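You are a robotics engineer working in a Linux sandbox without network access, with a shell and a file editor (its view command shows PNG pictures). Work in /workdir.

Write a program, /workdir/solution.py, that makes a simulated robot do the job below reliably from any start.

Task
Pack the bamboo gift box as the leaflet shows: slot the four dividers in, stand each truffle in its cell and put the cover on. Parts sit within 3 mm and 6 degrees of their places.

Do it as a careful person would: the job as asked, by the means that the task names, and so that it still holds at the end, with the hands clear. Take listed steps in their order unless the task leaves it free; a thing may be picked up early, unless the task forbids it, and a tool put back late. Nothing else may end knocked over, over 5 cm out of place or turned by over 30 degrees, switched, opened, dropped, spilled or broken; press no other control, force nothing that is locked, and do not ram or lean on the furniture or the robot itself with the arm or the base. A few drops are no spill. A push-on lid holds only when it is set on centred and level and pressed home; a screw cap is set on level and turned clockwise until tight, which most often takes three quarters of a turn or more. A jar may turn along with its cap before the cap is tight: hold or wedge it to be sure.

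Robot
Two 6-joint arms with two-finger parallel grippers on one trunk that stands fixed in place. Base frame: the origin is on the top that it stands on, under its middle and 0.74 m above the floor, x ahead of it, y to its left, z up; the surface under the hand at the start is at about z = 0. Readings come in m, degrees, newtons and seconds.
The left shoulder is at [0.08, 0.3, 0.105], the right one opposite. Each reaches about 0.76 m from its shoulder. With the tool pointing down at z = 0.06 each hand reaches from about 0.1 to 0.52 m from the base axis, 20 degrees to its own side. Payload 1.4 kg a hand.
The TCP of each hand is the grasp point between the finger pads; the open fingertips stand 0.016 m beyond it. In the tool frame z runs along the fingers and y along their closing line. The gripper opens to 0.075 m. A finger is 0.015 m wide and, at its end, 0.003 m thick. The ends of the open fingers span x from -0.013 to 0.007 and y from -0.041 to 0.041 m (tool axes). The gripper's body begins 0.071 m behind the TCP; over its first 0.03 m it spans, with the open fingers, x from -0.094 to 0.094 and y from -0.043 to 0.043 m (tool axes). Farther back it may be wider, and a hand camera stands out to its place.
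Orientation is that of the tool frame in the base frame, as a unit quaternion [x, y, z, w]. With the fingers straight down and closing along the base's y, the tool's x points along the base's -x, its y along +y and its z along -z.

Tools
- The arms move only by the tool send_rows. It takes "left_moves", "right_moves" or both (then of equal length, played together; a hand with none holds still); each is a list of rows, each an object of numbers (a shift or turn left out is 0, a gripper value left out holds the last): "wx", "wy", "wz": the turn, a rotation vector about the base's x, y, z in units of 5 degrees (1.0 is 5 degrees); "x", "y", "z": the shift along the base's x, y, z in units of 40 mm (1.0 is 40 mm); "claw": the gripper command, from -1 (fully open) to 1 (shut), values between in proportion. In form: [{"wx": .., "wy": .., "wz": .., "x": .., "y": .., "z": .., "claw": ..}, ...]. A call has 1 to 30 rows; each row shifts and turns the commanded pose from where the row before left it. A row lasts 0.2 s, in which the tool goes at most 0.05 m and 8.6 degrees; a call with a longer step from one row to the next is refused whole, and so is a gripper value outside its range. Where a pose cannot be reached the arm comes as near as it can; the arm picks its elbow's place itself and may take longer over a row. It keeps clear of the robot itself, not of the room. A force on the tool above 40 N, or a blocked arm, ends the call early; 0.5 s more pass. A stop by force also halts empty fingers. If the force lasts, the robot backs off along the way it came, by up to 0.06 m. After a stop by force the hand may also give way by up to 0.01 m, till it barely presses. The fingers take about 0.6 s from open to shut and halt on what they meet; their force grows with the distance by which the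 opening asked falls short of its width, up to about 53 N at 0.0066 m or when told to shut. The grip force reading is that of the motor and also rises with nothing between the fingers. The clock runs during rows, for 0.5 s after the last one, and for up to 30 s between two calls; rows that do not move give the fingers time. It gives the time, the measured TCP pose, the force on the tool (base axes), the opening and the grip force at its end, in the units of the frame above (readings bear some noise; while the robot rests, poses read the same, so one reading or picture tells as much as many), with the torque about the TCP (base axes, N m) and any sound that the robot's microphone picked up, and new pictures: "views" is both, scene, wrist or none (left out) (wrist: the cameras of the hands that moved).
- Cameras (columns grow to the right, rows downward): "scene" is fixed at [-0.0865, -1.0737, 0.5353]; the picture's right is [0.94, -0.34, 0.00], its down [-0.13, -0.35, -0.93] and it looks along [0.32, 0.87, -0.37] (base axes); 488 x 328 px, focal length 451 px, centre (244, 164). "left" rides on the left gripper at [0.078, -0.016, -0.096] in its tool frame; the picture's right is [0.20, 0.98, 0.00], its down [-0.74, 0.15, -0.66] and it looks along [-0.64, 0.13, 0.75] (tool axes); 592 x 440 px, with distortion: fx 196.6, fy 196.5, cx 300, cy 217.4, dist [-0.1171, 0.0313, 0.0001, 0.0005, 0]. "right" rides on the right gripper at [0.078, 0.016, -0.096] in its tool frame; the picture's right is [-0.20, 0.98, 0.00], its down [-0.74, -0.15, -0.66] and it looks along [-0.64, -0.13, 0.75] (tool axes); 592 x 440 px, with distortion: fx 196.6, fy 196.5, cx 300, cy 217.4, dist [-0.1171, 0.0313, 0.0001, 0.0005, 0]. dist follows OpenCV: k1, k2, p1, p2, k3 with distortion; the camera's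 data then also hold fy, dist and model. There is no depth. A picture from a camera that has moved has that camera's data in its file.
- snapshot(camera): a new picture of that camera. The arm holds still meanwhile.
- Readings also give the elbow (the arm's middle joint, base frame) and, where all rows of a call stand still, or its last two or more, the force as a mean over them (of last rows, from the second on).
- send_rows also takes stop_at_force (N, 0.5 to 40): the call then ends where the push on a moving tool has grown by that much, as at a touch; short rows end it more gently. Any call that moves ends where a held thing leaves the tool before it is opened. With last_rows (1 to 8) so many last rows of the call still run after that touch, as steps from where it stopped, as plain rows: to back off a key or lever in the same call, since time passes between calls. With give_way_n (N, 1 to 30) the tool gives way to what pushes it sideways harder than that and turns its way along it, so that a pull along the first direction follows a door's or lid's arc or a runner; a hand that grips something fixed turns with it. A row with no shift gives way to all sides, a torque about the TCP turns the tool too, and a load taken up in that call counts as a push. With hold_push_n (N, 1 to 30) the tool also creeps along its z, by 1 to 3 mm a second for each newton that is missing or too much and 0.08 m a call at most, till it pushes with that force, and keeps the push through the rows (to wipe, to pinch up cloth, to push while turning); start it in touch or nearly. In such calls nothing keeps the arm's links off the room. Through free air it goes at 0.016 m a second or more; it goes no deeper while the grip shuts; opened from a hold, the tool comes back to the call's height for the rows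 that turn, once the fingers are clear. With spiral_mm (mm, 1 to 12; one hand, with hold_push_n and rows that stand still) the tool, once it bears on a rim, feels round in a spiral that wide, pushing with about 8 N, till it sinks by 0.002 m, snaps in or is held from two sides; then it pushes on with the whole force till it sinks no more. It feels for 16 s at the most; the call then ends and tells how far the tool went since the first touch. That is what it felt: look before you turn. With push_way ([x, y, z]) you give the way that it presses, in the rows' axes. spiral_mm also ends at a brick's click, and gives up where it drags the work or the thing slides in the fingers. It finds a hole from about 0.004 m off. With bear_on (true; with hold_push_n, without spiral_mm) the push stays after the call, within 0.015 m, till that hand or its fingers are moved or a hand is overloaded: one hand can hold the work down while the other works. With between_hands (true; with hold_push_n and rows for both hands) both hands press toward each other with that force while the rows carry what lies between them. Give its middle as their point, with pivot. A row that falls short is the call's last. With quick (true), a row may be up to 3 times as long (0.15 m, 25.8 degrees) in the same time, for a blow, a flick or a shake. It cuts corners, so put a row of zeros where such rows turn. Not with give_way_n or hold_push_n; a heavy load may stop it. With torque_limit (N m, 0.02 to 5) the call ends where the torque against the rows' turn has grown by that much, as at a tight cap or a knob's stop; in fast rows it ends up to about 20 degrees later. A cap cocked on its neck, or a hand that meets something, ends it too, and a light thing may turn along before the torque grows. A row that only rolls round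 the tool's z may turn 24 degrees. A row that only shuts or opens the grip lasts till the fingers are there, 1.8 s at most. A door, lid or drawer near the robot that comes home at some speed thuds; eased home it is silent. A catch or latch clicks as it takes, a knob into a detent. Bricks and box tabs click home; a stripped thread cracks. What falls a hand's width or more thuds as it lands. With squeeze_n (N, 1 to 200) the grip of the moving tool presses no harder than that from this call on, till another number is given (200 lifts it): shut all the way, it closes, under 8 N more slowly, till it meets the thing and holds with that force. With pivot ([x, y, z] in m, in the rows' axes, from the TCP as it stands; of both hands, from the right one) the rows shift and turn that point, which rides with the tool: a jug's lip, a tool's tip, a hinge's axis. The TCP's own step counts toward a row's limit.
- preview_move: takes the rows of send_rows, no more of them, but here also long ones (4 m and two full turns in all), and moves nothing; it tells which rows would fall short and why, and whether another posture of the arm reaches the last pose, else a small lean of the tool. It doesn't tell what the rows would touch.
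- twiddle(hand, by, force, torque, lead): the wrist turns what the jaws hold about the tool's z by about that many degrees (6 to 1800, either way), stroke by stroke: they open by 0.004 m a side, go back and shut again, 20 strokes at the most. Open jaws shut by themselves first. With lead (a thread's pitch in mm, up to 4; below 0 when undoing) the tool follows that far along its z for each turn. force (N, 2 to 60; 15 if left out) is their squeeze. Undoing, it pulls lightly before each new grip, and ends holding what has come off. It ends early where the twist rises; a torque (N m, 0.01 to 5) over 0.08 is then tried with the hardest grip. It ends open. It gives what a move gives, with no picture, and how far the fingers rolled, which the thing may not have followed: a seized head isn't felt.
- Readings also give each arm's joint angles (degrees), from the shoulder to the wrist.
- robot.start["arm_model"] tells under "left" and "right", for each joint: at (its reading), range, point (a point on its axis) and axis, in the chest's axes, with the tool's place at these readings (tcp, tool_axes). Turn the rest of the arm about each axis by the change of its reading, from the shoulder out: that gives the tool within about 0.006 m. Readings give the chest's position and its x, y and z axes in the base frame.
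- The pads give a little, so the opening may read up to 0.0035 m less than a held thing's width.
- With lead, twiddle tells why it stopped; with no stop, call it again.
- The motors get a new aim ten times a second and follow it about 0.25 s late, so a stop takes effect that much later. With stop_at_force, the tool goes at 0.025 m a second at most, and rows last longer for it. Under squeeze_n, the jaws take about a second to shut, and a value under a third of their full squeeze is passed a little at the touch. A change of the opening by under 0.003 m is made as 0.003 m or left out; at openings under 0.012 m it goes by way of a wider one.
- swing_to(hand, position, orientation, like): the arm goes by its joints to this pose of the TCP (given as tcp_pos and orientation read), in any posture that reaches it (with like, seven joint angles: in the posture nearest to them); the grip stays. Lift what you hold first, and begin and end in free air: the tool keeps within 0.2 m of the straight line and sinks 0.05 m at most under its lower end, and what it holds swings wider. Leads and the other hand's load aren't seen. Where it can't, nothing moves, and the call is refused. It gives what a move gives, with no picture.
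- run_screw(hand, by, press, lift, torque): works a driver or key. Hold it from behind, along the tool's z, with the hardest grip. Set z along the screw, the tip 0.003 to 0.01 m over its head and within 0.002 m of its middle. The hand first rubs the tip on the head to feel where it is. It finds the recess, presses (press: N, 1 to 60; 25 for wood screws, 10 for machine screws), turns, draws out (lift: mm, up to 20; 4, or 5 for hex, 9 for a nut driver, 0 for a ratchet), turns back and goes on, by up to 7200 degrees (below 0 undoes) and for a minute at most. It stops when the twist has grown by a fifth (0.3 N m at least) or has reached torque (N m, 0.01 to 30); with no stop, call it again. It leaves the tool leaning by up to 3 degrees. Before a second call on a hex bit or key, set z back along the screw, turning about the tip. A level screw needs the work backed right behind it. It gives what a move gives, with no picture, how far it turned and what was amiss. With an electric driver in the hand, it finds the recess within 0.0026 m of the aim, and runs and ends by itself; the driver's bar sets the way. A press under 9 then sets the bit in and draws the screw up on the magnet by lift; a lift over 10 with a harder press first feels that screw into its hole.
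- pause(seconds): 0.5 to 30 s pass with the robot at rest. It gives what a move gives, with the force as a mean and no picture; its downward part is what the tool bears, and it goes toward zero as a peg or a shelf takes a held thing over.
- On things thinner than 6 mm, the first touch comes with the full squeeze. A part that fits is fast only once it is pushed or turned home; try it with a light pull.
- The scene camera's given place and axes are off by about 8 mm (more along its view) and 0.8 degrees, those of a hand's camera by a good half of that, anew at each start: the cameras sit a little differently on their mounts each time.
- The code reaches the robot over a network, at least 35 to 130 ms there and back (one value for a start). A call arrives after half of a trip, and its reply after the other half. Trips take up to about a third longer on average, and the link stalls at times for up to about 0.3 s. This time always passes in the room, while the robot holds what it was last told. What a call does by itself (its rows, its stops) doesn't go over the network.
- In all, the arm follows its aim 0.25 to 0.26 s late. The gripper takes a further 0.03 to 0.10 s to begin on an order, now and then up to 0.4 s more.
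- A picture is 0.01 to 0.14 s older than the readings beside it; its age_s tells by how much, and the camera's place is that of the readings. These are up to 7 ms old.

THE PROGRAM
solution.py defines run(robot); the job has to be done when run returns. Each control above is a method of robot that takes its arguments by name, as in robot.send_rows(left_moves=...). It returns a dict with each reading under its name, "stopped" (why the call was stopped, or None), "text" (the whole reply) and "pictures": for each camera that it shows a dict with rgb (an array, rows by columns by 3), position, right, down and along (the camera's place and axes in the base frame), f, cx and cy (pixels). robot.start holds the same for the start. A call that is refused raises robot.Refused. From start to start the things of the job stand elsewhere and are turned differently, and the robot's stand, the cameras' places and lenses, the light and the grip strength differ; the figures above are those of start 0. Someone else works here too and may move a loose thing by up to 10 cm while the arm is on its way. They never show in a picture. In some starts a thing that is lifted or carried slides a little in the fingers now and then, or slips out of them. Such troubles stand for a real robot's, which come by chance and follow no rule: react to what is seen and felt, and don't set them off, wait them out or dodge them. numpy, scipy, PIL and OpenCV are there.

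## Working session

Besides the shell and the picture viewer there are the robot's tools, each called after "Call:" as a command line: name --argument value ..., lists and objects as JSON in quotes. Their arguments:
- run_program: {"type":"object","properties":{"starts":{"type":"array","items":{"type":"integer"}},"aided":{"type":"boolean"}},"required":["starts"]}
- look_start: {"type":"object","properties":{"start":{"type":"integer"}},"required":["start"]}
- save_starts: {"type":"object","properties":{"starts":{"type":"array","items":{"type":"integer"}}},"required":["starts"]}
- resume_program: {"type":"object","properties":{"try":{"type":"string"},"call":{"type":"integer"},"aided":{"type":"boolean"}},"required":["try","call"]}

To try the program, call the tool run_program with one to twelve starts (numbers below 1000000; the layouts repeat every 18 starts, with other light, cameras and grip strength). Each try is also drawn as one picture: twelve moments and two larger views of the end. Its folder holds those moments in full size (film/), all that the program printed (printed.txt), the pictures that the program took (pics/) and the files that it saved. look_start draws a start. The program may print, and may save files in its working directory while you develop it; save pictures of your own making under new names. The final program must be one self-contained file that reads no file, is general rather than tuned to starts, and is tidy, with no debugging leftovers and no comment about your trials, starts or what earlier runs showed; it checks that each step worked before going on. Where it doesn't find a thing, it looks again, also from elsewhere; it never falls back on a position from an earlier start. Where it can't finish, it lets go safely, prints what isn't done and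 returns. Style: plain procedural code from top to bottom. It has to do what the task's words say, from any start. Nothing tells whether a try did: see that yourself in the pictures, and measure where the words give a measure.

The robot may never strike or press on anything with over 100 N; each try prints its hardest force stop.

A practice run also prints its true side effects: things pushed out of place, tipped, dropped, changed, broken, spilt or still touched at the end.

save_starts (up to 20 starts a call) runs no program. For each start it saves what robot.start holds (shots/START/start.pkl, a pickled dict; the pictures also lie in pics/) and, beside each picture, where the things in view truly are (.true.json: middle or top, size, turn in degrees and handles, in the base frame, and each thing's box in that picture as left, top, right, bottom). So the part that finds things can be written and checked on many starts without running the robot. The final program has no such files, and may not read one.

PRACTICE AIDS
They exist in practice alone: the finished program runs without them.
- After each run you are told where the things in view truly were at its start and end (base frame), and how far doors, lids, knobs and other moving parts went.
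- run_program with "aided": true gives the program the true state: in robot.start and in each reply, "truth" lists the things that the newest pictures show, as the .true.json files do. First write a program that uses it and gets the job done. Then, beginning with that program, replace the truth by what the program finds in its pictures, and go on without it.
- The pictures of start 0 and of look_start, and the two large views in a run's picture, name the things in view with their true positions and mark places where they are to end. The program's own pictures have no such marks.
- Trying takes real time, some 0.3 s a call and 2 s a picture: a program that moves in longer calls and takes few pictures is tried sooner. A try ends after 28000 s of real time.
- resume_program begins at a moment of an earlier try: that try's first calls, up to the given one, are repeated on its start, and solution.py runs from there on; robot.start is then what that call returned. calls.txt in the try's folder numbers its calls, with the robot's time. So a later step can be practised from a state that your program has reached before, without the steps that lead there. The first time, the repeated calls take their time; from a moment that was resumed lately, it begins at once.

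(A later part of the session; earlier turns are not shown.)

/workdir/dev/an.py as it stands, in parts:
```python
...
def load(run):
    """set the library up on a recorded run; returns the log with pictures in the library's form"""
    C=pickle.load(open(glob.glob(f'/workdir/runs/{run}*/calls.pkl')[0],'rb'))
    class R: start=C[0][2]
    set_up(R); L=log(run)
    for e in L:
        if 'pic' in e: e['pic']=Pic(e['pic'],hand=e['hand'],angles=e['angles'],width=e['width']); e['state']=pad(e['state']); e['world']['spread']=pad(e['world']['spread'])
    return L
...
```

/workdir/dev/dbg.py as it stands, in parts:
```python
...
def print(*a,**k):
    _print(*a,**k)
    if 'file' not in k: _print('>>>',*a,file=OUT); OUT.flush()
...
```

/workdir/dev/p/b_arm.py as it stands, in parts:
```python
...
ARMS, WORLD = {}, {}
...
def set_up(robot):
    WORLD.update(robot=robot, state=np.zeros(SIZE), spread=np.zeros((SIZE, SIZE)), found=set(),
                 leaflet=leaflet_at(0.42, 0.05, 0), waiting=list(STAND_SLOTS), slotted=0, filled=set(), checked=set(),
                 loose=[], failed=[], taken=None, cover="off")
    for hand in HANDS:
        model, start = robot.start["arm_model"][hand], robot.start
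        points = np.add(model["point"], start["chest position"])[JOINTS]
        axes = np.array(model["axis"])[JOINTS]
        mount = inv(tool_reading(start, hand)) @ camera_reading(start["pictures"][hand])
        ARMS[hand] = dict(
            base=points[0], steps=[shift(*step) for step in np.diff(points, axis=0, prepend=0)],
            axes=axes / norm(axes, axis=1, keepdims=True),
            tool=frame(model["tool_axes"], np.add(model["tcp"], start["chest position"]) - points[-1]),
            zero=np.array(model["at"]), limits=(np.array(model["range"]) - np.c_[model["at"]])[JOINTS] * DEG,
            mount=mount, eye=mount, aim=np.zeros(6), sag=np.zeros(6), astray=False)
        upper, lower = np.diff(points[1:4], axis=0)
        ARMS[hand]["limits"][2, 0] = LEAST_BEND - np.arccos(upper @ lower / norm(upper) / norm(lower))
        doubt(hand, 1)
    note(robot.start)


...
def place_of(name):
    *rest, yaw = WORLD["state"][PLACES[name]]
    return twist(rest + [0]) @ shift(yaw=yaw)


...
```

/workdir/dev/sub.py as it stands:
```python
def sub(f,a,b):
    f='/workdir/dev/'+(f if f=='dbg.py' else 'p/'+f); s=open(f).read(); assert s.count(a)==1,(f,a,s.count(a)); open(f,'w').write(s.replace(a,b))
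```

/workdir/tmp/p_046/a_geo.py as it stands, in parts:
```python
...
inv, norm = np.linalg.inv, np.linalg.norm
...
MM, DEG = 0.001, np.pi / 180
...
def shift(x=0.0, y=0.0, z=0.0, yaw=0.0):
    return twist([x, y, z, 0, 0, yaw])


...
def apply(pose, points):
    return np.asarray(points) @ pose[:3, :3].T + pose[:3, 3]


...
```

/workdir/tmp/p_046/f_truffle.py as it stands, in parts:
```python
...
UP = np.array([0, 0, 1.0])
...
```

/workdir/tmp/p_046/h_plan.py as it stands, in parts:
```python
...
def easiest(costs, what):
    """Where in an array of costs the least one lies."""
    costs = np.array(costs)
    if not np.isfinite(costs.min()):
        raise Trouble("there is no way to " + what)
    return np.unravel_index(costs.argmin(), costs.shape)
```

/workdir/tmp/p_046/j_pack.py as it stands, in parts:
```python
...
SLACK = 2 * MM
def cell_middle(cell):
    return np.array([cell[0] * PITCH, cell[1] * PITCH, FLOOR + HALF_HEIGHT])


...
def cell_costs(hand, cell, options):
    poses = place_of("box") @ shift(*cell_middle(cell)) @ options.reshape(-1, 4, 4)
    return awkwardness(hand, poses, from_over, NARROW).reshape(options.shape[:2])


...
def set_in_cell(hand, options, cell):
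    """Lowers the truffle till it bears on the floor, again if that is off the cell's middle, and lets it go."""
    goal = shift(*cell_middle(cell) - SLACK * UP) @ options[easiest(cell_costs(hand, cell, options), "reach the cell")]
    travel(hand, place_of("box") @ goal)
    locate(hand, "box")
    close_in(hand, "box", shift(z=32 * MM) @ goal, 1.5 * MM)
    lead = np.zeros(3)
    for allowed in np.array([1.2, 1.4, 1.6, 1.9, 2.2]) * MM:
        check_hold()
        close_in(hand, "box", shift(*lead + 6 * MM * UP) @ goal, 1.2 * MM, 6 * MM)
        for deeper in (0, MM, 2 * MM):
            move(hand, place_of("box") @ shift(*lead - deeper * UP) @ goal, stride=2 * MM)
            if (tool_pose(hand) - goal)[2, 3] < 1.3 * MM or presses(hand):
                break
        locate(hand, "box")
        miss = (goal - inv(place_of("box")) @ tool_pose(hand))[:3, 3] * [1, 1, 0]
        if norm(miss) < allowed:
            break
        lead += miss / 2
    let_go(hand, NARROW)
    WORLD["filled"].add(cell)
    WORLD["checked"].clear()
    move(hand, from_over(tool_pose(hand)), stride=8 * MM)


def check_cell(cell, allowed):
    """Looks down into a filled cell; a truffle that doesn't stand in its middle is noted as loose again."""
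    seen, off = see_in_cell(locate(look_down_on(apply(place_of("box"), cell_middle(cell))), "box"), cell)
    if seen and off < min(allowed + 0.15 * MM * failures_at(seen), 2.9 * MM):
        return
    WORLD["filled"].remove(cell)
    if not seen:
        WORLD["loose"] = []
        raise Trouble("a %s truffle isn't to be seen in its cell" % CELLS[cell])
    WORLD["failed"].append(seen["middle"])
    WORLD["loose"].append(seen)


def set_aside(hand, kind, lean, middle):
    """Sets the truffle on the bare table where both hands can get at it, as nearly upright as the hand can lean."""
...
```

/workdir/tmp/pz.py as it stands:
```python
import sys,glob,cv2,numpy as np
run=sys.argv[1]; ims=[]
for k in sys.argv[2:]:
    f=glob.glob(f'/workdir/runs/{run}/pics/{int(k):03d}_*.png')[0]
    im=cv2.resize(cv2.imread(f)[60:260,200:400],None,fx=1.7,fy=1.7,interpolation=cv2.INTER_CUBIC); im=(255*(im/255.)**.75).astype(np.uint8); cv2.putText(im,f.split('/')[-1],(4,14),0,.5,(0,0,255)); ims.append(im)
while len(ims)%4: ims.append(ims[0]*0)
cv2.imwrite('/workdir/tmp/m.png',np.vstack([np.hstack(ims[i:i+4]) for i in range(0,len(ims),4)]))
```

```bash
cd /workdir/dev; PYTHONPATH=. python - <<'EOF'
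from sub import sub
sub('b_arm.py','''loose=[], failed=[], taken=None''','''loose=[], failed=[], drift={}, taken=None''')
sub('j_pack.py','''    goal = shift(*cell_middle(cell) - SLACK * UP) @ options[easiest(cell_costs(hand, cell, options), "reach the cell")]
''','''    aim = cell_middle(cell) - SLACK * UP - WORLD["drift"].get(cell, 0)
    goal = shift(*aim) @ options[easiest(cell_costs(hand, cell, options), "reach the cell")]
''')
sub('j_pack.py','''    """Looks down into a filled cell; a truffle that doesn't stand in its middle is noted as loose again."""''',
'''    """Looks down into a filled cell; a truffle that doesn't stand in its middle is noted as loose again.
    From the second near miss on, the next aim allows for it."""''')
sub('j_pack.py','''    WORLD["failed"].append(seen["middle"])
    WORLD["loose"].append(seen)
''','''    WORLD["failed"].append(seen["middle"])
    WORLD["loose"].append(seen)
    drift, miss = WORLD["drift"], (apply(inv(place_of("box")), seen["middle"]) - cell_middle(cell)) * [1, 1, 0]
    drift[cell] = np.clip(drift[cell] + 0.6 * miss, -2.5 * MM, 2.5 * MM) if cell in drift and off < 4.5 * MM else 0
''')
EOF
./mk; cd ..; python - <<'EOF'
import glob,json,re,numpy as np
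run='runs/046_start113'
fs=sorted(glob.glob(run+'/pics/*.json'),key=lambda f:int(f.split('/')[-1].split('_')[0]))
snaps=[l.split() for l in open(run+'/calls.txt') if 'snapshot' in l]
fs=[f for f in fs if not f.split('/')[-1].startswith('000')]
out=[]
for f,s in zip(fs,snaps):
    n=int(f.split('/')[-1].split('_')[0]); j=json.load(open(f))
    out.append(f"{n} {float(s[1]):.0f}{f.split('_')[-1][0]} {(np.array(j['position'])*1000).round().astype(int)}".replace('  ',' '))
    if n>300 and j['position'][1]>0.4: print('; '.join(out[-16:])); break
EOF
```

```text
701 786l [230 204 128]; 704 788l [230 206 132]; 706 790l [230 205 128]; 711 796l [210 160 199]; 713 798l [210 158 199]; 719 804l [232 204 172]; 721 806l [232 204 159]; 723 807l [231 203 145]; 726 810l [231 203 131]; 744 831l [229 206 187]; 746 833l [230 206 162]; 748 835l [230 205 136]; 751 838l [230 205 129]; 756 845l [209 160 198]; 758 847l [337 99 190]; 760 852l [326 448 216]
```

```bash
cd /workdir; python - <<'EOF'
import glob,json,re,numpy as np
run='runs/046_start113'
fs=sorted(glob.glob(run+'/pics/*.json'),key=lambda f:int(f.split('/')[-1].split('_')[0]))
snaps=[l.split() for l in open(run+'/calls.txt') if 'snapshot' in l]
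fs=[f for f in fs if not f.split('/')[-1].startswith('000')]
out=[]
for f,s in zip(fs,snaps):
    n=int(f.split('/')[-1].split('_')[0]); j=json.load(open(f))
    if 250<n<840: out.append(f"{n}{f.split('_')[-1][0]} "+','.join(map(str,(np.array(j['position'])*100).round().astype(int))))
print('; '.join(out))
EOF
```

```text
253r 32,-24,20; 259r 30,-25,18; 262r 30,-25,17; 264r 30,-25,15; 267r 30,-25,14; 275r 21,-8,19; 277r 21,-8,17; 279r 21,-8,14; 282r 21,-8,14; 288l 16,6,20; 292r 12,-25,20; 300r 10,-21,18; 303r 9,-21,16; 307r 9,-21,15; 311r 9,-21,13; 319r 17,1,19; 321r 17,1,16; 323r 17,1,16; 325r 17,1,16; 327r 17,1,14; 329r 17,1,14; 332r 17,1,14; 334r 17,1,14; 337r 17,1,13; 339r 17,1,14; 341r 17,1,14; 343r 17,1,13; 345r 17,1,14; 347r 17,1,14; 350r 17,1,13; 357l 20,7,20; 360r 13,-22,21; 367r 11,-22,18; 370r 11,-22,17; 372r 11,-22,15; 375r 11,-22,13; 381r 30,-6,19; 385r 30,-6,17; 388r 30,-6,14; 393r 30,-6,13; 399l 24,8,20; 403r 30,-18,21; 409r 28,-20,18; 411r 28,-20,17; 413r 28,-19,15; 415r 28,-19,14; 423r 20,-4,20; 425r 20,-4,17; 429r 20,-4,14; 431r 20,-4,14; 433r 20,-4,14; 439l 14,10,20; 443r 38,-17,19; 449r 39,-16,17; 451r 39,-16,15; 454r 39,-16,14; 456r 39,-15,12; 464r 19,0,18; 467r 19,-1,16; 474r 19,-1,13; 476r 18,-1,12; 482l 13,15,20; 484l 13,15,20; 490l 14,18,17; 492l 14,18,16; 494l 14,18,15; 497l 14,18,13; 510l 14,18,19; 512l 14,18,16; 515l 14,18,14; 517l 14,18,13; 522l 13,15,20; 526r 35,-13,19; 532r 34,-15,17; 534r 34,-15,16; 536r 34,-15,14; 538r 34,-14,12; 546r 19,6,18; 548r 19,7,15; 550r 19,6,15; 552r 19,6,13; 554r 19,6,12; 557r 19,6,13; 559r 19,6,13; 561r 19,6,13; 563r 19,6,12; 566r 19,6,13; 568r 19,6,13; 571r 19,6,12; 573r 19,6,13; 575r 19,6,12; 581l 23,12,20; 583l 34,10,19; 590l 38,6,13; 592l 38,6,11; 598l 38,6,12; 601l 38,6,11; 605l 39,6,10; 607l 39,5,8; 630l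 35,11,19; 636l 42,-2,17; 638l 42,-2,16; 644l 42,-2,14; 647l 42,-2,12; 653l 18,19,19; 655l 18,19,16; 658l 18,19,13; 660l 18,19,13; 665l 17,16,20; 667l 32,16,20; 673l 30,18,17; 677l 30,18,16; 680l 30,18,14; 683l 30,18,12; 691l 23,21,19; 693l 23,20,16; 695l 23,20,16; 699l 23,20,13; 701l 23,20,13; 704l 23,21,13; 706l 23,20,13; 711l 21,16,20; 713l 21,16,20; 719l 23,20,17; 721l 23,20,16; 723l 23,20,15; 726l 23,20,13; 744l 23,21,19; 746l 23,21,16; 748l 23,20,14; 751l 23,20,13; 756l 21,16,20; 758l 34,10,19; 760l 33,45,22; 762l 36,27,22; 764l 27,8,22; 766l 9,18,23; 768l 16,24,23; 770l 17,33,23; 774r 30,-48,22; 776r 36,-34,22; 778r 34,-19,22; 780r 24,-6,22; 782r 10,-20,23; 784r 16,-25,23; 786r 17,-32,23; 788r 12,-39,23; 790r 18,-2,22; 792r 36,-14,19; 798r 40,-7,13; 800r 40,-7,12; 807r 41,-7,10; 809r 40,-7,10; 812r 41,-7,8; 820r 25,-6,15; 822r 25,-6,12; 824r 25,-6,12; 826r 25,-6,10; 829r 25,-6,9; 835l 18,11,20; 837l 17,13,22; 839l 16,6,20
```

```bash
cd /workdir; python tmp/pz.py 046_start113 583 592 601 607 630 758 792 812
```

```text
(no output)
```

View /workdir/tmp/m.png

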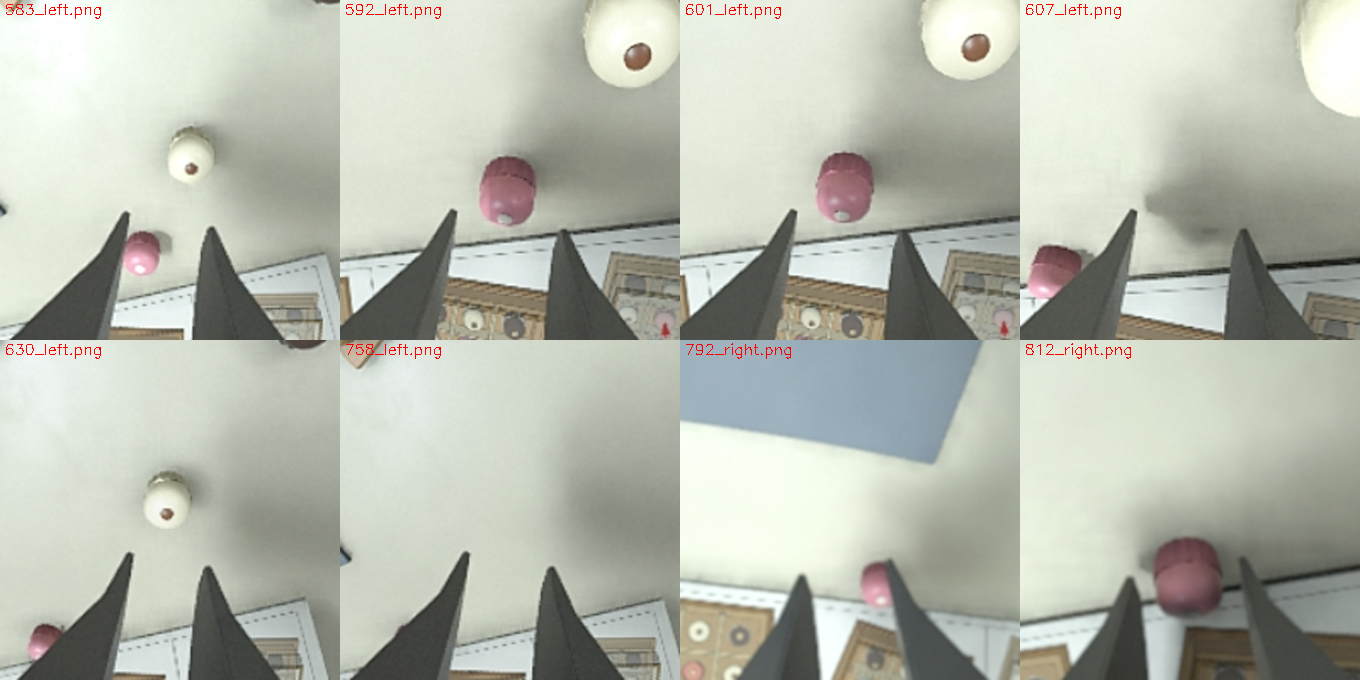

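Call:
run_program --starts '[114,115,116,117,118,119]'

```text
start 114: the program ran to its end; ended at 950 s after 758 calls; force stops 0; side effects: none; picture: runs/048_start114/film.png
truly, at the start (base frame, m): bamboo gift box middle [0.318, 0.065, 0.013], turned -90.0 degrees; notched divider middle [0.243, 0.256, 0.021], turned -91.0 degrees; notched divider middle [0.279, 0.256, 0.021], turned -91.0 degrees; notched divider middle [0.315, 0.256, 0.021], turned -91.0 degrees; notched divider middle [0.351, 0.255, 0.021], turned -91.0 degrees; dark chocolate truffle middle [0.122, 0.138, 0.014], turned 138.0 degrees; dark chocolate truffle middle [0.456, 0.107, 0.014], turned 167.0 degrees; dark chocolate truffle middle [0.487, -0.035, 0.014], turned -88.0 degrees; dark chocolate truffle middle [0.454, 0.03, 0.014], turned -1.0 degrees; white chocolate truffle middle [0.3, -0.216, 0.02], turned 148.0 degrees; white chocolate truffle middle [0.371, -0.278, 0.014], turned 15.0 degrees; white chocolate truffle middle [0.486, -0.137, 0.014], turned 163.0 degrees; white chocolate truffle middle [0.236, -0.165, 0.02], turned -102.0 degrees; pink chocolate truffle middle [0.35, -0.063, 0.02], turned -179.0 degrees; clear box cover middle [0.539, 0.411, 0.03], turned -20.0 degrees; divider stand middle [0.297, 0.256, 0.01], turned -91.0 degrees
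truly, at the end (base frame, m): bamboo gift box middle [0.318, 0.065, 0.013], turned -90.0 degrees; notched divider middle [0.318, 0.04, 0.017], turned 0.0 degrees; notched divider middle [0.318, 0.089, 0.017], turned 0.0 degrees; notched divider middle [0.343, 0.065, 0.017], turned -90.0 degrees; notched divider middle [0.294, 0.065, 0.017], turned -90.0 degrees; dark chocolate truffle middle [0.368, 0.114, 0.022], turned -163.0 degrees; dark chocolate truffle middle [0.269, 0.115, 0.022], turned 93.0 degrees; dark chocolate truffle middle [0.27, 0.016, 0.022], turned 77.0 degrees; dark chocolate truffle middle [0.369, 0.017, 0.022], turned 74.0 degrees; white chocolate truffle middle [0.27, 0.064, 0.022], turned -154.0 degrees; white chocolate truffle middle [0.318, 0.015, 0.022], turned 104.0 degrees; white chocolate truffle middle [0.319, 0.115, 0.022], turned -136.0 degrees; white chocolate truffle middle [0.367, 0.066, 0.022], turned 18.0 degrees; pink chocolate truffle middle [0.318, 0.066, 0.022], turned 136.0 degrees; clear box cover middle [0.318, 0.064, 0.038], turned -90.0 degrees; divider stand middle [0.303, 0.256, 0.01], turned -91.0 degrees
The box is packed.

start 115: the program ran to its end; ended at 970 s after 773 calls; force stops 0; side effects: none; picture: runs/048_start115/film.png
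truly, at the start (base frame, m): bamboo gift box middle [0.237, 0.145, 0.013], turned -91.0 degrees; notched divider middle [0.189, 0.39, 0.021], turned -115.0 degrees; notched divider middle [0.222, 0.374, 0.021], turned -115.0 degrees; notched divider middle [0.254, 0.359, 0.021], turned -115.0 degrees; notched divider middle [0.287, 0.344, 0.021], turned -115.0 degrees; dark chocolate truffle middle [0.412, 0.046, 0.014], turned -88.0 degrees; dark chocolate truffle middle [0.1, -0.081, 0.014], turned 89.0 degrees; dark chocolate truffle middle [0.405, -0.183, 0.014], turned 153.0 degrees; dark chocolate truffle middle [0.395, -0.129, 0.014], turned -151.0 degrees; white chocolate truffle middle [0.301, -0.168, 0.02], turned -12.0 degrees; white chocolate truffle middle [0.266, 0.012, 0.014], turned -44.0 degrees; white chocolate truffle middle [0.362, 0.137, 0.014], turned 58.0 degrees; white chocolate truffle middle [0.336, -0.045, 0.02], turned 162.0 degrees; pink chocolate truffle middle [0.223, -0.199, 0.02], turned -158.0 degrees; clear box cover middle [0.459, 0.386, 0.03], turned 156.0 degrees; divider stand middle [0.238, 0.367, 0.01], turned -115.0 degrees
truly, at the end (base frame, m): bamboo gift box middle [0.237, 0.145, 0.013], turned -91.0 degrees; notched divider middle [0.237, 0.169, 0.017], turned 180.0 degrees; notched divider middle [0.236, 0.12, 0.017], turned 180.0 degrees; notched divider middle [0.212, 0.145, 0.017], turned 89.0 degrees; notched divider middle [0.261, 0.145, 0.017], turned 90.0 degrees; dark chocolate truffle middle [0.285, 0.193, 0.022], turned 2.0 degrees; dark chocolate truffle middle [0.189, 0.194, 0.022], turned -151.0 degrees; dark chocolate truffle middle [0.188, 0.095, 0.022], turned 153.0 degrees; dark chocolate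 truffle middle [0.286, 0.096, 0.022], turned 119.0 degrees; white chocolate truffle middle [0.236, 0.095, 0.022], turned -135.0 degrees; white chocolate truffle middle [0.284, 0.145, 0.022], turned 14.0 degrees; white chocolate truffle middle [0.238, 0.194, 0.022], turned 103.0 degrees; white chocolate truffle middle [0.187, 0.147, 0.022], turned -166.0 degrees; pink chocolate truffle middle [0.238, 0.145, 0.022], turned -8.0 degrees; clear box cover middle [0.236, 0.144, 0.038], turned 179.0 degrees; divider stand middle [0.237, 0.368, 0.01], turned -116.0 degrees
The box is packed.

start 116: the program ran to its end; ended at 976 s after 792 calls; force stops 0; side effects: none; picture: runs/048_start116/film.png
truly, at the start (base frame, m): bamboo gift box middle [0.324, 0.184, 0.013], turned -93.0 degrees; notched divider middle [0.193, 0.364, 0.021], turned -80.0 degrees; notched divider middle [0.228, 0.37, 0.021], turned -80.0 degrees; notched divider middle [0.264, 0.377, 0.021], turned -80.0 degrees; notched divider middle [0.299, 0.383, 0.021], turned -80.0 degrees; dark chocolate truffle middle [0.23, -0.032, 0.017], turned -6.0 degrees; dark chocolate truffle middle [0.453, 0.286, 0.014], turned 138.0 degrees; dark chocolate truffle middle [0.493, 0.136, 0.014], turned 154.0 degrees; dark chocolate truffle middle [0.375, -0.234, 0.014], turned -136.0 degrees; white chocolate truffle middle [0.153, 0.128, 0.014], turned 34.0 degrees; white chocolate truffle middle [0.18, 0.051, 0.014], turned -129.0 degrees; white chocolate truffle middle [0.497, -0.072, 0.014], turned -101.0 degrees; white chocolate truffle middle [0.186, -0.131, 0.014], turned -164.0 degrees; pink chocolate truffle middle [0.318, -0.141, 0.02], turned -21.0 degrees; clear box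 cover middle [0.513, 0.432, 0.03], turned -12.0 degrees; divider stand middle [0.246, 0.373, 0.01], turned -80.0 degrees
truly, at the end (base frame, m): bamboo gift box middle [0.324, 0.185, 0.013], turned -93.0 degrees; notched divider middle [0.323, 0.16, 0.017], turned 177.0 degrees; notched divider middle [0.325, 0.209, 0.017], turned 177.0 degrees; notched divider middle [0.348, 0.183, 0.017], turned 87.0 degrees; notched divider middle [0.3, 0.185, 0.017], turned 87.0 degrees; dark chocolate truffle middle [0.371, 0.134, 0.022], turned 60.0 degrees; dark chocolate truffle middle [0.377, 0.231, 0.022], turned 133.0 degrees; dark chocolate truffle middle [0.277, 0.237, 0.022], turned 74.0 degrees; dark chocolate truffle middle [0.272, 0.139, 0.022], turned 112.0 degrees; white chocolate truffle middle [0.327, 0.234, 0.022], turned 91.0 degrees; white chocolate truffle middle [0.373, 0.183, 0.022], turned -72.0 degrees; white chocolate truffle middle [0.275, 0.188, 0.022], turned 42.0 degrees; white chocolate truffle middle [0.32, 0.137, 0.022], turned 178.0 degrees; pink chocolate truffle middle [0.323, 0.185, 0.022], turned 34.0 degrees; clear box cover middle [0.324, 0.185, 0.038], turned 87.0 degrees; divider stand middle [0.246, 0.373, 0.01], turned -79.0 degrees
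The box is packed.

start 117: the program ran to its end; ended at 1169 s after 1032 calls; force stops 0; side effects: none; picture: runs/048_start117/film.png
truly, at the start (base frame, m): 
truly, at the end (base frame, m): bamboo gift box middle [0.348, 0.122, 0.013], turned -85.0 degrees; notched divider middle [0.35, 0.098, 0.017], turned 5.0 degrees; notched divider middle [0.346, 0.146, 0.017], turned 5.0 degrees; notched divider middle [0.324, 0.12, 0.017], turned -85.0 degrees; notched divider middle [0.372, 0.125, 0.017], turned -85.0 degrees; dark chocolate truffle middle [0.4, 0.078, 0.022], turned 55.0 degrees; dark chocolate truffle middle [0.303, 0.069, 0.022], turned -62.0 degrees; dark chocolate truffle middle [0.394, 0.175, 0.022], turned -117.0 degrees; dark chocolate truffle middle [0.295, 0.166, 0.022], turned 84.0 degrees; white chocolate truffle middle [0.352, 0.075, 0.022], turned 9.0 degrees; white chocolate truffle middle [0.344, 0.171, 0.022], turned 23.0 degrees; white chocolate truffle middle [0.3, 0.116, 0.022], turned 145.0 degrees; white chocolate truffle middle [0.396, 0.127, 0.022], turned -166.0 degrees; pink chocolate truffle middle [0.348, 0.122, 0.022], turned -8.0 degrees; clear box cover middle [0.349, 0.121, 0.038], turned -175.0 degrees; divider stand middle [0.227, 0.337, 0.01], turned -74.0 degrees
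The box is packed.

start 118: the program ran to its end; ended at 932 s after 712 calls; force stops 0; side effects: none; picture: runs/048_start118/film.png
truly, at the start (base frame, m): bamboo gift box middle [0.215, 0.053, 0.013], turned -169.0 degrees; notched divider middle [0.307, 0.288, 0.021], turned -105.0 degrees; notched divider middle [0.342, 0.279, 0.021], turned -105.0 degrees; notched divider middle [0.377, 0.269, 0.021], turned -105.0 degrees; notched divider middle [0.411, 0.26, 0.021], turned -105.0 degrees; dark chocolate truffle middle [0.308, -0.137, 0.02], turned 144.0 degrees; dark chocolate truffle middle [0.447, -0.001, 0.014], turned 26.0 degrees; dark chocolate truffle middle [0.419, 0.139, 0.014], turned -97.0 degrees; dark chocolate truffle middle [0.18, -0.094, 0.014], turned 126.0 degrees; white chocolate truffle middle [0.501, -0.187, 0.014], turned -171.0 degrees; white chocolate truffle middle [0.365, -0.225, 0.02], turned -161.0 degrees; white chocolate truffle middle [0.391, -0.144, 0.02], turned 107.0 degrees; white chocolate truffle middle [0.172, -0.15, 0.014], turned 43.0 degrees; pink chocolate truffle middle [0.346, -0.084, 0.02], turned -61.0 degrees; clear box cover middle [0.578, 0.393, 0.03], turned 69.0 degrees; divider stand middle [0.359, 0.274, 0.01], turned -105.0 degrees
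truly, at the end (base frame, m): bamboo gift box middle [0.215, 0.053, 0.013], turned -169.0 degrees; notched divider middle [0.21, 0.077, 0.017], turned -169.0 degrees; notched divider middle [0.22, 0.029, 0.017], turned -169.0 degrees; notched divider middle [0.239, 0.058, 0.017], turned 101.0 degrees; notched divider middle [0.191, 0.049, 0.017], turned 101.0 degrees; dark chocolate truffle middle [0.177, -0.005, 0.022], turned -145.0 degrees; dark chocolate truffle middle [0.158, 0.092, 0.022], turned -158.0 degrees; dark chocolate truffle middle [0.254, 0.11, 0.022], turned -146.0 degrees; dark chocolate truffle middle [0.273, 0.015, 0.022], turned 78.0 degrees; white chocolate truffle middle [0.167, 0.043, 0.022], turned 21.0 degrees; white chocolate truffle middle [0.225, 0.005, 0.022], turned -75.0 degrees; white chocolate truffle middle [0.204, 0.101, 0.022], turned 103.0 degrees; white chocolate truffle middle [0.263, 0.061, 0.022], turned 99.0 degrees; pink chocolate truffle middle [0.216, 0.052, 0.022], turned 10.0 degrees; clear box cover middle [0.216, 0.052, 0.038], turned 11.0 degrees; divider stand middle [0.36, 0.274, 0.01], turned -105.0 degrees
The box is packed.

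start 119: the program ran to its end; ended at 915 s after 762 calls; force stops 0; side effects: none; picture: runs/048_start119/film.png
truly, at the start (base frame, m): bamboo gift box middle [0.332, 0.044, 0.013], turned 79.0 degrees; notched divider middle [0.333, 0.254, 0.021], turned -91.0 degrees; notched divider middle [0.369, 0.254, 0.021], turned -91.0 degrees; notched divider middle [0.405, 0.253, 0.021], turned -91.0 degrees; notched divider middle [0.441, 0.253, 0.021], turned -91.0 degrees; dark chocolate truffle middle [0.096, 0.055, 0.014], turned -29.0 degrees; dark chocolate truffle middle [0.546, -0.266, 0.014], turned -147.0 degrees; dark chocolate truffle middle [0.249, -0.243, 0.02], turned 174.0 degrees; dark chocolate truffle middle [0.223, -0.299, 0.014], turned -42.0 degrees; white chocolate truffle middle [0.138, 0.004, 0.014], turned 31.0 degrees; white chocolate truffle middle [0.473, 0.046, 0.014], turned 32.0 degrees; white chocolate truffle middle [0.472, -0.186, 0.014], turned 175.0 degrees; white chocolate truffle middle [0.163, -0.087, 0.014], turned -161.0 degrees; pink chocolate truffle middle [0.405, -0.199, 0.02], turned 96.0 degrees; clear box cover middle [0.452, 0.456, 0.03], turned 2.0 degrees; divider stand middle [0.387, 0.253, 0.01], turned -91.0 degrees
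truly, at the end (base frame, m): bamboo gift box middle [0.332, 0.043, 0.013], turned 79.0 degrees; notched divider middle [0.327, 0.019, 0.017], turned -10.0 degrees; notched divider middle [0.336, 0.067, 0.017], turned -10.0 degrees; notched divider middle [0.356, 0.039, 0.017], turned -100.0 degrees; notched divider middle [0.307, 0.047, 0.017], turned -100.0 degrees; dark chocolate truffle middle [0.388, 0.083, 0.022], turned 20.0 degrees; dark chocolate truffle middle [0.371, -0.015, 0.022], turned 157.0 degrees; dark chocolate truffle middle [0.294, 0.101, 0.022], turned -31.0 degrees; dark chocolate truffle middle [0.276, 0.005, 0.022], turned 35.0 degrees; white chocolate truffle middle [0.38, 0.035, 0.022], turned 146.0 degrees; white chocolate truffle middle [0.341, 0.091, 0.022], turned -55.0 degrees; white chocolate truffle middle [0.323, -0.005, 0.022], turned -180.0 degrees; white chocolate truffle middle [0.285, 0.052, 0.022], turned -97.0 degrees; pink chocolate truffle middle [0.332, 0.043, 0.022], turned 69.0 degrees; clear box cover middle [0.332, 0.043, 0.038], turned -100.0 degrees; divider stand middle [0.389, 0.254, 0.01], turned -91.0 degrees
The box is packed.
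```

Call:
run_program --starts '[120,121,122,123,124,125]'

```text
start 120: the program ran to its end; ended at 1322 s after 1075 calls; force stops 0; side effects: none; picture: runs/049_start120/film.png
truly, at the start (base frame, m): bamboo gift box middle [0.248, 0.07, 0.013], turned -170.0 degrees; notched divider middle [0.192, 0.301, 0.021], turned -78.0 degrees; notched divider middle [0.228, 0.309, 0.021], turned -78.0 degrees; notched divider middle [0.263, 0.316, 0.021], turned -78.0 degrees; notched divider middle [0.298, 0.323, 0.021], turned -78.0 degrees; dark chocolate truffle middle [0.187, -0.164, 0.014], turned -163.0 degrees; dark chocolate truffle middle [0.394, 0.168, 0.014], turned 41.0 degrees; dark chocolate truffle middle [0.309, -0.305, 0.014], turned -18.0 degrees; dark chocolate truffle middle [0.467, -0.075, 0.014], turned -68.0 degrees; white chocolate truffle middle [0.335, -0.367, 0.014], turned 82.0 degrees; white chocolate truffle middle [0.468, -0.126, 0.014], turned 82.0 degrees; white chocolate truffle middle [0.438, 0.081, 0.014], turned 125.0 degrees; white chocolate truffle middle [0.17, -0.082, 0.014], turned 127.0 degrees; pink chocolate truffle middle [0.339, -0.198, 0.02], turned -156.0 degrees; clear box cover middle [0.573, 0.37, 0.03], turned 131.0 degrees; divider stand middle [0.245, 0.312, 0.01], turned -78.0 degrees
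truly, at the end (base frame, m): bamboo gift box middle [0.248, 0.07, 0.013], turned -170.0 degrees; notched divider middle [0.253, 0.046, 0.017], turned 10.0 degrees; notched divider middle [0.244, 0.094, 0.017], turned 10.0 degrees; notched divider middle [0.224, 0.066, 0.017], turned -80.0 degrees; notched divider middle [0.273, 0.074, 0.017], turned -80.0 degrees; dark chocolate truffle middle [0.306, 0.03, 0.022], turned 72.0 degrees; dark chocolate truffle middle [0.289, 0.126, 0.022], turned -29.0 degrees; dark chocolate truffle middle [0.209, 0.012, 0.022], turned 81.0 degrees; dark chocolate truffle middle [0.193, 0.109, 0.022], turned 19.0 degrees; white chocolate truffle middle [0.257, 0.021, 0.022], turned -169.0 degrees; white chocolate truffle middle [0.201, 0.06, 0.022], turned -102.0 degrees; white chocolate truffle middle [0.241, 0.118, 0.022], turned 76.0 degrees; white chocolate truffle middle [0.296, 0.078, 0.022], turned 122.0 degrees; pink chocolate truffle middle [0.249, 0.069, 0.022], turned 175.0 degrees; clear box cover middle [0.249, 0.069, 0.038], turned 100.0 degrees; divider stand middle [0.25, 0.314, 0.01], turned -78.0 degrees
The box is packed.

start 121: the program ran to its end; ended at 1049 s after 902 calls; force stops 0; side effects: none; picture: runs/049_start121/film.png
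truly, at the start (base frame, m): bamboo gift box middle [0.326, 0.064, 0.013], turned -96.0 degrees; notched divider middle [0.202, 0.315, 0.021], turned -109.0 degrees; notched divider middle [0.236, 0.304, 0.021], turned -109.0 degrees; notched divider middle [0.27, 0.292, 0.021], turned -109.0 degrees; notched divider middle [0.304, 0.28, 0.021], turned -109.0 degrees; dark chocolate truffle middle [0.47, -0.04, 0.014], turned 95.0 degrees; dark chocolate truffle middle [0.339, -0.288, 0.014], turned 41.0 degrees; dark chocolate truffle middle [0.105, -0.082, 0.014], turned 112.0 degrees; dark chocolate truffle middle [0.458, -0.245, 0.014], turned 167.0 degrees; white chocolate truffle middle [0.161, 0.117, 0.014], turned 43.0 degrees; white chocolate truffle middle [0.456, -0.121, 0.014], turned -67.0 degrees; white chocolate truffle middle [0.164, -0.034, 0.014], turned -38.0 degrees; white chocolate truffle middle [0.154, -0.143, 0.014], turned -148.0 degrees; pink chocolate truffle middle [0.364, -0.16, 0.02], turned -20.0 degrees; clear box cover middle [0.525, 0.363, 0.03], turned -75.0 degrees; divider stand middle [0.253, 0.298, 0.01], turned -109.0 degrees
truly, at the end (base frame, m): bamboo gift box middle [0.326, 0.064, 0.013], turned -96.0 degrees; notched divider middle [0.324, 0.039, 0.017], turned 174.0 degrees; notched divider middle [0.329, 0.087, 0.017], turned 174.0 degrees; notched divider middle [0.351, 0.061, 0.017], turned 84.0 degrees; notched divider middle [0.301, 0.066, 0.017], turned 84.0 degrees; dark chocolate truffle middle [0.379, 0.108, 0.022], turned 159.0 degrees; dark chocolate truffle middle [0.273, 0.019, 0.022], turned 65.0 degrees; dark chocolate truffle middle [0.283, 0.117, 0.022], turned -148.0 degrees; dark chocolate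 truffle middle [0.371, 0.01, 0.022], turned -176.0 degrees; white chocolate truffle middle [0.331, 0.112, 0.022], turned 96.0 degrees; white chocolate truffle middle [0.278, 0.07, 0.022], turned -146.0 degrees; white chocolate truffle middle [0.376, 0.058, 0.022], turned 40.0 degrees; white chocolate truffle middle [0.322, 0.013, 0.022], turned -141.0 degrees; pink chocolate truffle middle [0.326, 0.063, 0.022], turned -1.0 degrees; clear box cover middle [0.326, 0.062, 0.038], turned -96.0 degrees; divider stand middle [0.253, 0.297, 0.01], turned -109.0 degrees
The box is packed.

start 122: the program ran to its end; ended at 954 s after 758 calls; force stops 0; side effects: none; picture: runs/049_start122/film.png
truly, at the start (base frame, m): bamboo gift box middle [0.313, 0.065, 0.013], turned -86.0 degrees; notched divider middle [0.198, 0.329, 0.021], turned -118.0 degrees; notched divider middle [0.23, 0.312, 0.021], turned -118.0 degrees; notched divider middle [0.262, 0.295, 0.021], turned -118.0 degrees; notched divider middle [0.293, 0.278, 0.021], turned -118.0 degrees; dark chocolate truffle middle [0.108, 0.043, 0.014], turned -106.0 degrees; dark chocolate truffle middle [0.286, -0.132, 0.02], turned 5.0 degrees; dark chocolate truffle middle [0.474, -0.288, 0.014], turned 102.0 degrees; dark chocolate truffle middle [0.392, -0.063, 0.017], turned 16.0 degrees; white chocolate truffle middle [0.166, -0.159, 0.014], turned -74.0 degrees; white chocolate truffle middle [0.163, 0.046, 0.014], turned -76.0 degrees; white chocolate truffle middle [0.138, -0.101, 0.014], turned 97.0 degrees; white chocolate truffle middle [0.478, -0.151, 0.014], turned -34.0 degrees; pink chocolate truffle middle [0.279, -0.058, 0.017], turned -81.0 degrees; clear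 box cover middle [0.594, 0.328, 0.03], turned 92.0 degrees; slate board middle [0.336, -0.167, 0.003], turned -91.0 degrees
truly, at the end (base frame, m): bamboo gift box middle [0.313, 0.065, 0.013], turned -86.0 degrees; notched divider middle [0.311, 0.09, 0.017], turned -175.0 degrees; notched divider middle [0.315, 0.041, 0.017], turned -175.0 degrees; notched divider middle [0.338, 0.068, 0.017], turned 94.0 degrees; notched divider middle [0.289, 0.063, 0.017], turned 94.0 degrees; dark chocolate truffle middle [0.359, 0.118, 0.022], turned -27.0 degrees; dark chocolate truffle middle [0.366, 0.02, 0.022], turned -20.0 degrees; dark chocolate truffle middle [0.27, 0.013, 0.022], turned -118.0 degrees; dark chocolate truffle middle [0.262, 0.112, 0.022], turned -11.0 degrees; white chocolate truffle middle [0.317, 0.016, 0.022], turned -40.0 degrees; white chocolate truffle middle [0.31, 0.115, 0.022], turned -8.0 degrees; white chocolate truffle middle [0.363, 0.069, 0.022], turned -150.0 degrees; white chocolate truffle middle [0.265, 0.06, 0.022], turned -30.0 degrees; pink chocolate truffle middle [0.314, 0.066, 0.022], turned -108.0 degrees; clear box cover middle [0.314, 0.064, 0.038], turned 4.0 degrees; divider stand middle [0.247, 0.303, 0.01], turned -119.0 degrees
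The box is packed.

start 123: the program ran to its end; ended at 1038 s after 917 calls; force stops 0; side effects: none; picture: runs/049_start123/film.png
truly, at the start (base frame, m): bamboo gift box middle [0.239, -0.013, 0.013], turned 179.0 degrees; notched divider middle [0.153, 0.199, 0.021], turned -96.0 degrees; notched divider middle [0.188, 0.194, 0.021], turned -96.0 degrees; notched divider middle [0.224, 0.19, 0.021], turned -96.0 degrees; notched divider middle [0.26, 0.186, 0.021], turned -96.0 degrees; dark chocolate truffle middle [0.243, -0.346, 0.02], turned 174.0 degrees; dark chocolate truffle middle [0.382, -0.145, 0.014], turned -146.0 degrees; dark chocolate truffle middle [0.097, -0.148, 0.014], turned 123.0 degrees; dark chocolate truffle middle [0.425, -0.453, 0.014], turned -151.0 degrees; white chocolate truffle middle [0.452, -0.263, 0.014], turned -119.0 degrees; white chocolate truffle middle [0.166, -0.173, 0.014], turned -122.0 degrees; white chocolate truffle middle [0.169, -0.278, 0.014], turned 38.0 degrees; white chocolate truffle middle [0.384, -0.246, 0.02], turned 133.0 degrees; pink chocolate truffle middle [0.448, -0.013, 0.014], turned 113.0 degrees; clear box cover middle [0.547, 0.346, 0.03], turned -158.0 degrees; slate board middle [0.333, -0.27, 0.003], turned -90.0 degrees
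truly, at the end (base frame, m): bamboo gift box middle [0.239, -0.013, 0.013], turned 179.0 degrees; notched divider middle [0.238, -0.037, 0.017], turned -1.0 degrees; notched divider middle [0.24, 0.012, 0.017], turned -1.0 degrees; notched divider middle [0.215, -0.012, 0.017], turned -91.0 degrees; notched divider middle [0.264, -0.014, 0.017], turned -91.0 degrees; dark chocolate truffle middle [0.286, -0.062, 0.022], turned -81.0 degrees; dark chocolate truffle middle [0.289, 0.037, 0.022], turned -117.0 degrees; dark chocolate truffle middle [0.192, 0.038, 0.022], turned 135.0 degrees; dark chocolate truffle middle [0.19, -0.06, 0.022], turned -47.0 degrees; white chocolate truffle middle [0.191, -0.014, 0.022], turned 29.0 degrees; white chocolate truffle middle [0.288, -0.015, 0.022], turned -77.0 degrees; white chocolate truffle middle [0.238, -0.064, 0.022], turned 142.0 degrees; white chocolate truffle middle [0.241, 0.037, 0.022], turned -155.0 degrees; pink chocolate truffle middle [0.24, -0.013, 0.022], turned 156.0 degrees; clear box cover middle [0.24, -0.013, 0.038], turned 179.0 degrees; slate board middle [0.333, -0.27, 0.003], turned -90.0 degrees
Starting a step afresh, as a white truffle has moved
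The box is packed.

start 124: the program ran to its end; ended at 1000 s after 829 calls; force stops 0; side effects: none; picture: runs/049_start124/film.png
truly, at the start (base frame, m): 
truly, at the end (base frame, m): bamboo gift box middle [0.258, 0.186, 0.013], turned -89.0 degrees; notched divider middle [0.258, 0.21, 0.017], turned 1.0 degrees; notched divider middle [0.258, 0.161, 0.017], turned 1.0 degrees; notched divider middle [0.283, 0.186, 0.017], turned -89.0 degrees; notched divider middle [0.233, 0.185, 0.017], turned -89.0 degrees; dark chocolate truffle middle [0.209, 0.236, 0.022], turned 62.0 degrees; dark chocolate truffle middle [0.307, 0.235, 0.022], turned -49.0 degrees; dark chocolate truffle middle [0.308, 0.137, 0.022], turned 179.0 degrees; dark chocolate truffle middle [0.211, 0.136, 0.022], turned 113.0 degrees; white chocolate truffle middle [0.21, 0.183, 0.022], turned -109.0 degrees; white chocolate truffle middle [0.308, 0.187, 0.022], turned -85.0 degrees; white chocolate truffle middle [0.26, 0.136, 0.022], turned -20.0 degrees; white chocolate truffle middle [0.257, 0.235, 0.022], turned 3.0 degrees; pink chocolate truffle middle [0.259, 0.185, 0.022], turned -45.0 degrees; clear box cover middle [0.258, 0.186, 0.038], turned -89.0 degrees; divider stand middle [0.32, 0.384, 0.01], turned -65.0 degrees
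Trying again, as the divider doesn't go down into its slots
Trying again, as the divider doesn't go down into its slots
The box is packed.

start 125: the program ran to its end; ended at 977 s after 818 calls; force stops 0; side effects: none; picture: runs/049_start125/film.png
truly, at the start (base frame, m): bamboo gift box middle [0.314, 0.063, 0.013], turned -90.0 degrees; notched divider middle [0.218, 0.286, 0.021], turned -73.0 degrees; notched divider middle [0.253, 0.297, 0.021], turned -73.0 degrees; notched divider middle [0.287, 0.307, 0.021], turned -73.0 degrees; notched divider middle [0.321, 0.318, 0.021], turned -73.0 degrees; dark chocolate truffle middle [0.467, -0.128, 0.014], turned 132.0 degrees; dark chocolate truffle middle [0.137, -0.246, 0.014], turned -58.0 degrees; dark chocolate truffle middle [0.335, -0.13, 0.02], turned 6.0 degrees; dark chocolate truffle middle [0.473, -0.238, 0.014], turned 56.0 degrees; white chocolate truffle middle [0.154, -0.01, 0.014], turned 16.0 degrees; white chocolate truffle middle [0.483, 0.063, 0.014], turned 162.0 degrees; white chocolate truffle middle [0.311, -0.062, 0.014], turned -119.0 degrees; white chocolate truffle middle [0.067, -0.121, 0.014], turned -55.0 degrees; pink chocolate truffle middle [0.136, -0.102, 0.014], turned 125.0 degrees; clear box cover middle [0.55, 0.316, 0.03], turned 113.0 degrees; slate board middle [0.325, -0.198, 0.003], turned -92.0 degrees
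truly, at the end (base frame, m): bamboo gift box middle [0.314, 0.063, 0.013], turned -90.0 degrees; notched divider middle [0.314, 0.088, 0.017], turned 0.0 degrees; notched divider middle [0.315, 0.039, 0.017], turned 0.0 degrees; notched divider middle [0.339, 0.064, 0.017], turned -89.0 degrees; notched divider middle [0.29, 0.063, 0.017], turned -90.0 degrees; dark chocolate truffle middle [0.364, 0.113, 0.022], turned -62.0 degrees; dark chocolate truffle middle [0.266, 0.013, 0.022], turned 32.0 degrees; dark chocolate truffle middle [0.266, 0.111, 0.022], turned 68.0 degrees; dark chocolate truffle middle [0.364, 0.014, 0.022], turned -105.0 degrees; white chocolate truffle middle [0.364, 0.064, 0.022], turned 92.0 degrees; white chocolate truffle middle [0.314, 0.113, 0.022], turned -167.0 degrees; white chocolate truffle middle [0.265, 0.063, 0.022], turned -57.0 degrees; white chocolate truffle middle [0.315, 0.014, 0.022], turned 7.0 degrees; pink chocolate truffle middle [0.313, 0.063, 0.022], turned 170.0 degrees; clear box cover middle [0.314, 0.063, 0.038], turned 91.0 degrees; divider stand middle [0.275, 0.304, 0.01], turned -73.0 degrees
The box is packed.
```

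```bash
cd /workdir; cat > tmp/off2.py <<'EOF'
import sys,numpy as np
# line: start | box x y yaw | 4 x (x y yaw) dividers | 4 dark, 4 white, pink (x y) | cover x y yaw   (mm, degrees)
for line in sys.stdin:
    tag,b,d,t,c=[np.array(p.split(),float) for p in line.split('|')]
    a=np.radians(b[2]); R=np.array([[np.cos(a),-np.sin(a)],[np.sin(a),np.cos(a)]])
    d=d.reshape(4,3); s=np.sort(np.abs((d[:,:2]-b[:2])@R),1); l=(t.reshape(9,2)-b[:2])@R; k=np.round(l/49)
    print(int(tag[0]),'dividers %.1f mm %.0f deg'%(np.hypot(s[:,0],s[:,1]-24.5).max(),np.abs((d[:,2]-b[2]+45)%90-45).max()),
      '| truffles',np.sort(np.linalg.norm(l-49*k,axis=1))[::-1][:4].round(1),'right cells',list(np.abs(k).sum(1))==[2]*4+[1]*4+[0] and len({*map(tuple,k)})==9,
      '| cover %.1f mm %.0f deg'%(np.linalg.norm(c[:2]-b[:2]),(c[2]-b[2]+45)%90-45))
EOF
python tmp/off2.py <<'EOF'
114|318 65 -90|318 40 0 318 89 0 343 65 -90 294 65 -90|368 114 269 115 270 16 369 17 270 64 318 15 319 115 367 66 318 66|318 64 -90
115|237 145 -91|237 169 180 236 120 180 212 145 89 261 145 90|285 193 189 194 188 95 286 96 236 95 284 145 238 194 187 147 238 145|236 144 179
116|324 185 -93|323 160 177 325 209 177 348 183 87 300 185 87|371 134 377 231 277 237 272 139 327 234 373 183 275 188 320 137 323 185|324 185 87
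117|348 122 -85|350 98 5 346 146 5 324 120 -85 372 125 -85|400 78 303 69 394 175 295 166 352 75 344 171 300 116 396 127 348 122|349 121 -175
118|215 53 -169|210 77 -169 220 29 -169 239 58 101 191 49 101|177 -5 158 92 254 110 273 15 167 43 225 5 204 101 263 61 216 52|216 52 11
119|332 43 79|327 19 -10 336 67 -10 356 39 -100 307 47 -100|388 83 371 -15 294 101 276 5 380 35 341 91 323 -5 285 52 332 43|332 43 -100
120|248 70 -170|253 46 10 244 94 10 224 66 -80 273 74 -80|306 30 289 126 209 12 193 109 257 21 201 60 241 118 296 78 249 69|249 69 100
121|326 64 -96|324 39 174 329 87 174 351 61 84 301 66 84|379 108 273 19 283 117 371 10 331 112 278 70 376 58 322 13 326 63|326 62 -96
122|313 65 -86|311 90 -175 315 41 -175 338 68 94 289 63 94|359 118 366 20 270 13 262 112 317 16 310 115 363 69 265 60 314 66|314 64 4
123|239 -13 179|238 -37 -1 240 12 -1 215 -12 -91 264 -14 -91|286 -62 289 37 192 38 190 -60 191 -14 288 -15 238 -64 241 37 240 -13|240 -13 179
124|258 186 -89|258 210 1 258 161 1 283 186 -89 233 185 -89|209 236 307 235 308 137 211 136 210 183 308 187 260 136 257 235 259 185|258 186 -89
125|314 63 -90|314 88 0 315 39 0 339 64 -89 290 63 -90|364 113 266 13 266 111 364 14 364 64 314 113 265 63 315 14 313 63|314 63 91
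EOF
```

```text
114 dividers 0.5 mm 0 deg | truffles [2.2 1.4 1.4 1. ] right cells True | cover 1.0 mm 0 deg
115 dividers 0.8 mm 1 deg | truffles [2.2 2.  1.9 1.5] right cells True | cover 1.4 mm 0 deg
116 dividers 1.4 mm 0 deg | truffles [1.7 1.5 1.  0.8] right cells True | cover 0.0 mm 0 deg
117 dividers 1.0 mm 0 deg | truffles [1.9 1.8 1.5 1.2] right cells True | cover 1.4 mm 0 deg
118 dividers 0.7 mm 0 deg | truffles [1.7 1.4 1.4 0.9] right cells True | cover 1.4 mm 0 deg
119 dividers 1.2 mm 1 deg | truffles [1.9 1.6 1.4 1.2] right cells True | cover 0.0 mm 1 deg
120 dividers 0.9 mm 0 deg | truffles [1.9 1.9 1.5 1.5] right cells True | cover 1.4 mm 0 deg
121 dividers 1.4 mm 0 deg | truffles [2.5 1.6 1.5 1.4] right cells True | cover 2.0 mm 0 deg
122 dividers 1.4 mm 1 deg | truffles [2.5 2.  1.8 1.4] right cells True | cover 1.4 mm 0 deg
123 dividers 0.8 mm 0 deg | truffles [2.1 2.  1.9 1.6] right cells True | cover 1.0 mm 0 deg
124 dividers 0.8 mm 0 deg | truffles [2.4 2.  1.5 1.4] right cells True | cover 0.0 mm 0 deg
125 dividers 1.1 mm 1 deg | truffles [1.4 1.4 1.4 1.4] right cells True | cover 0.0 mm 1 deg
```

```bash
cd /workdir; python - <<'EOF'
import glob,cv2,numpy as np
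ims=[]
for r in sorted(glob.glob('runs/04[89]_start*')):
    f=max(glob.glob(r+'/pics/*.png'),key=lambda f:int(f.split('/')[-1].split('_')[0]))
    im=cv2.resize(cv2.imread(f)[0:270,150:450],None,fx=1.25,fy=1.25,interpolation=cv2.INTER_CUBIC); im=(255*(im/255.)**.75).astype(np.uint8); cv2.putText(im,r[-8:],(4,14),0,.5,(0,0,255)); ims.append(im)
cv2.imwrite('tmp/m.png',np.vstack([np.hstack(ims[i:i+4]) for i in range(0,12,4)]))
EOF
```

```text
(no output)
```

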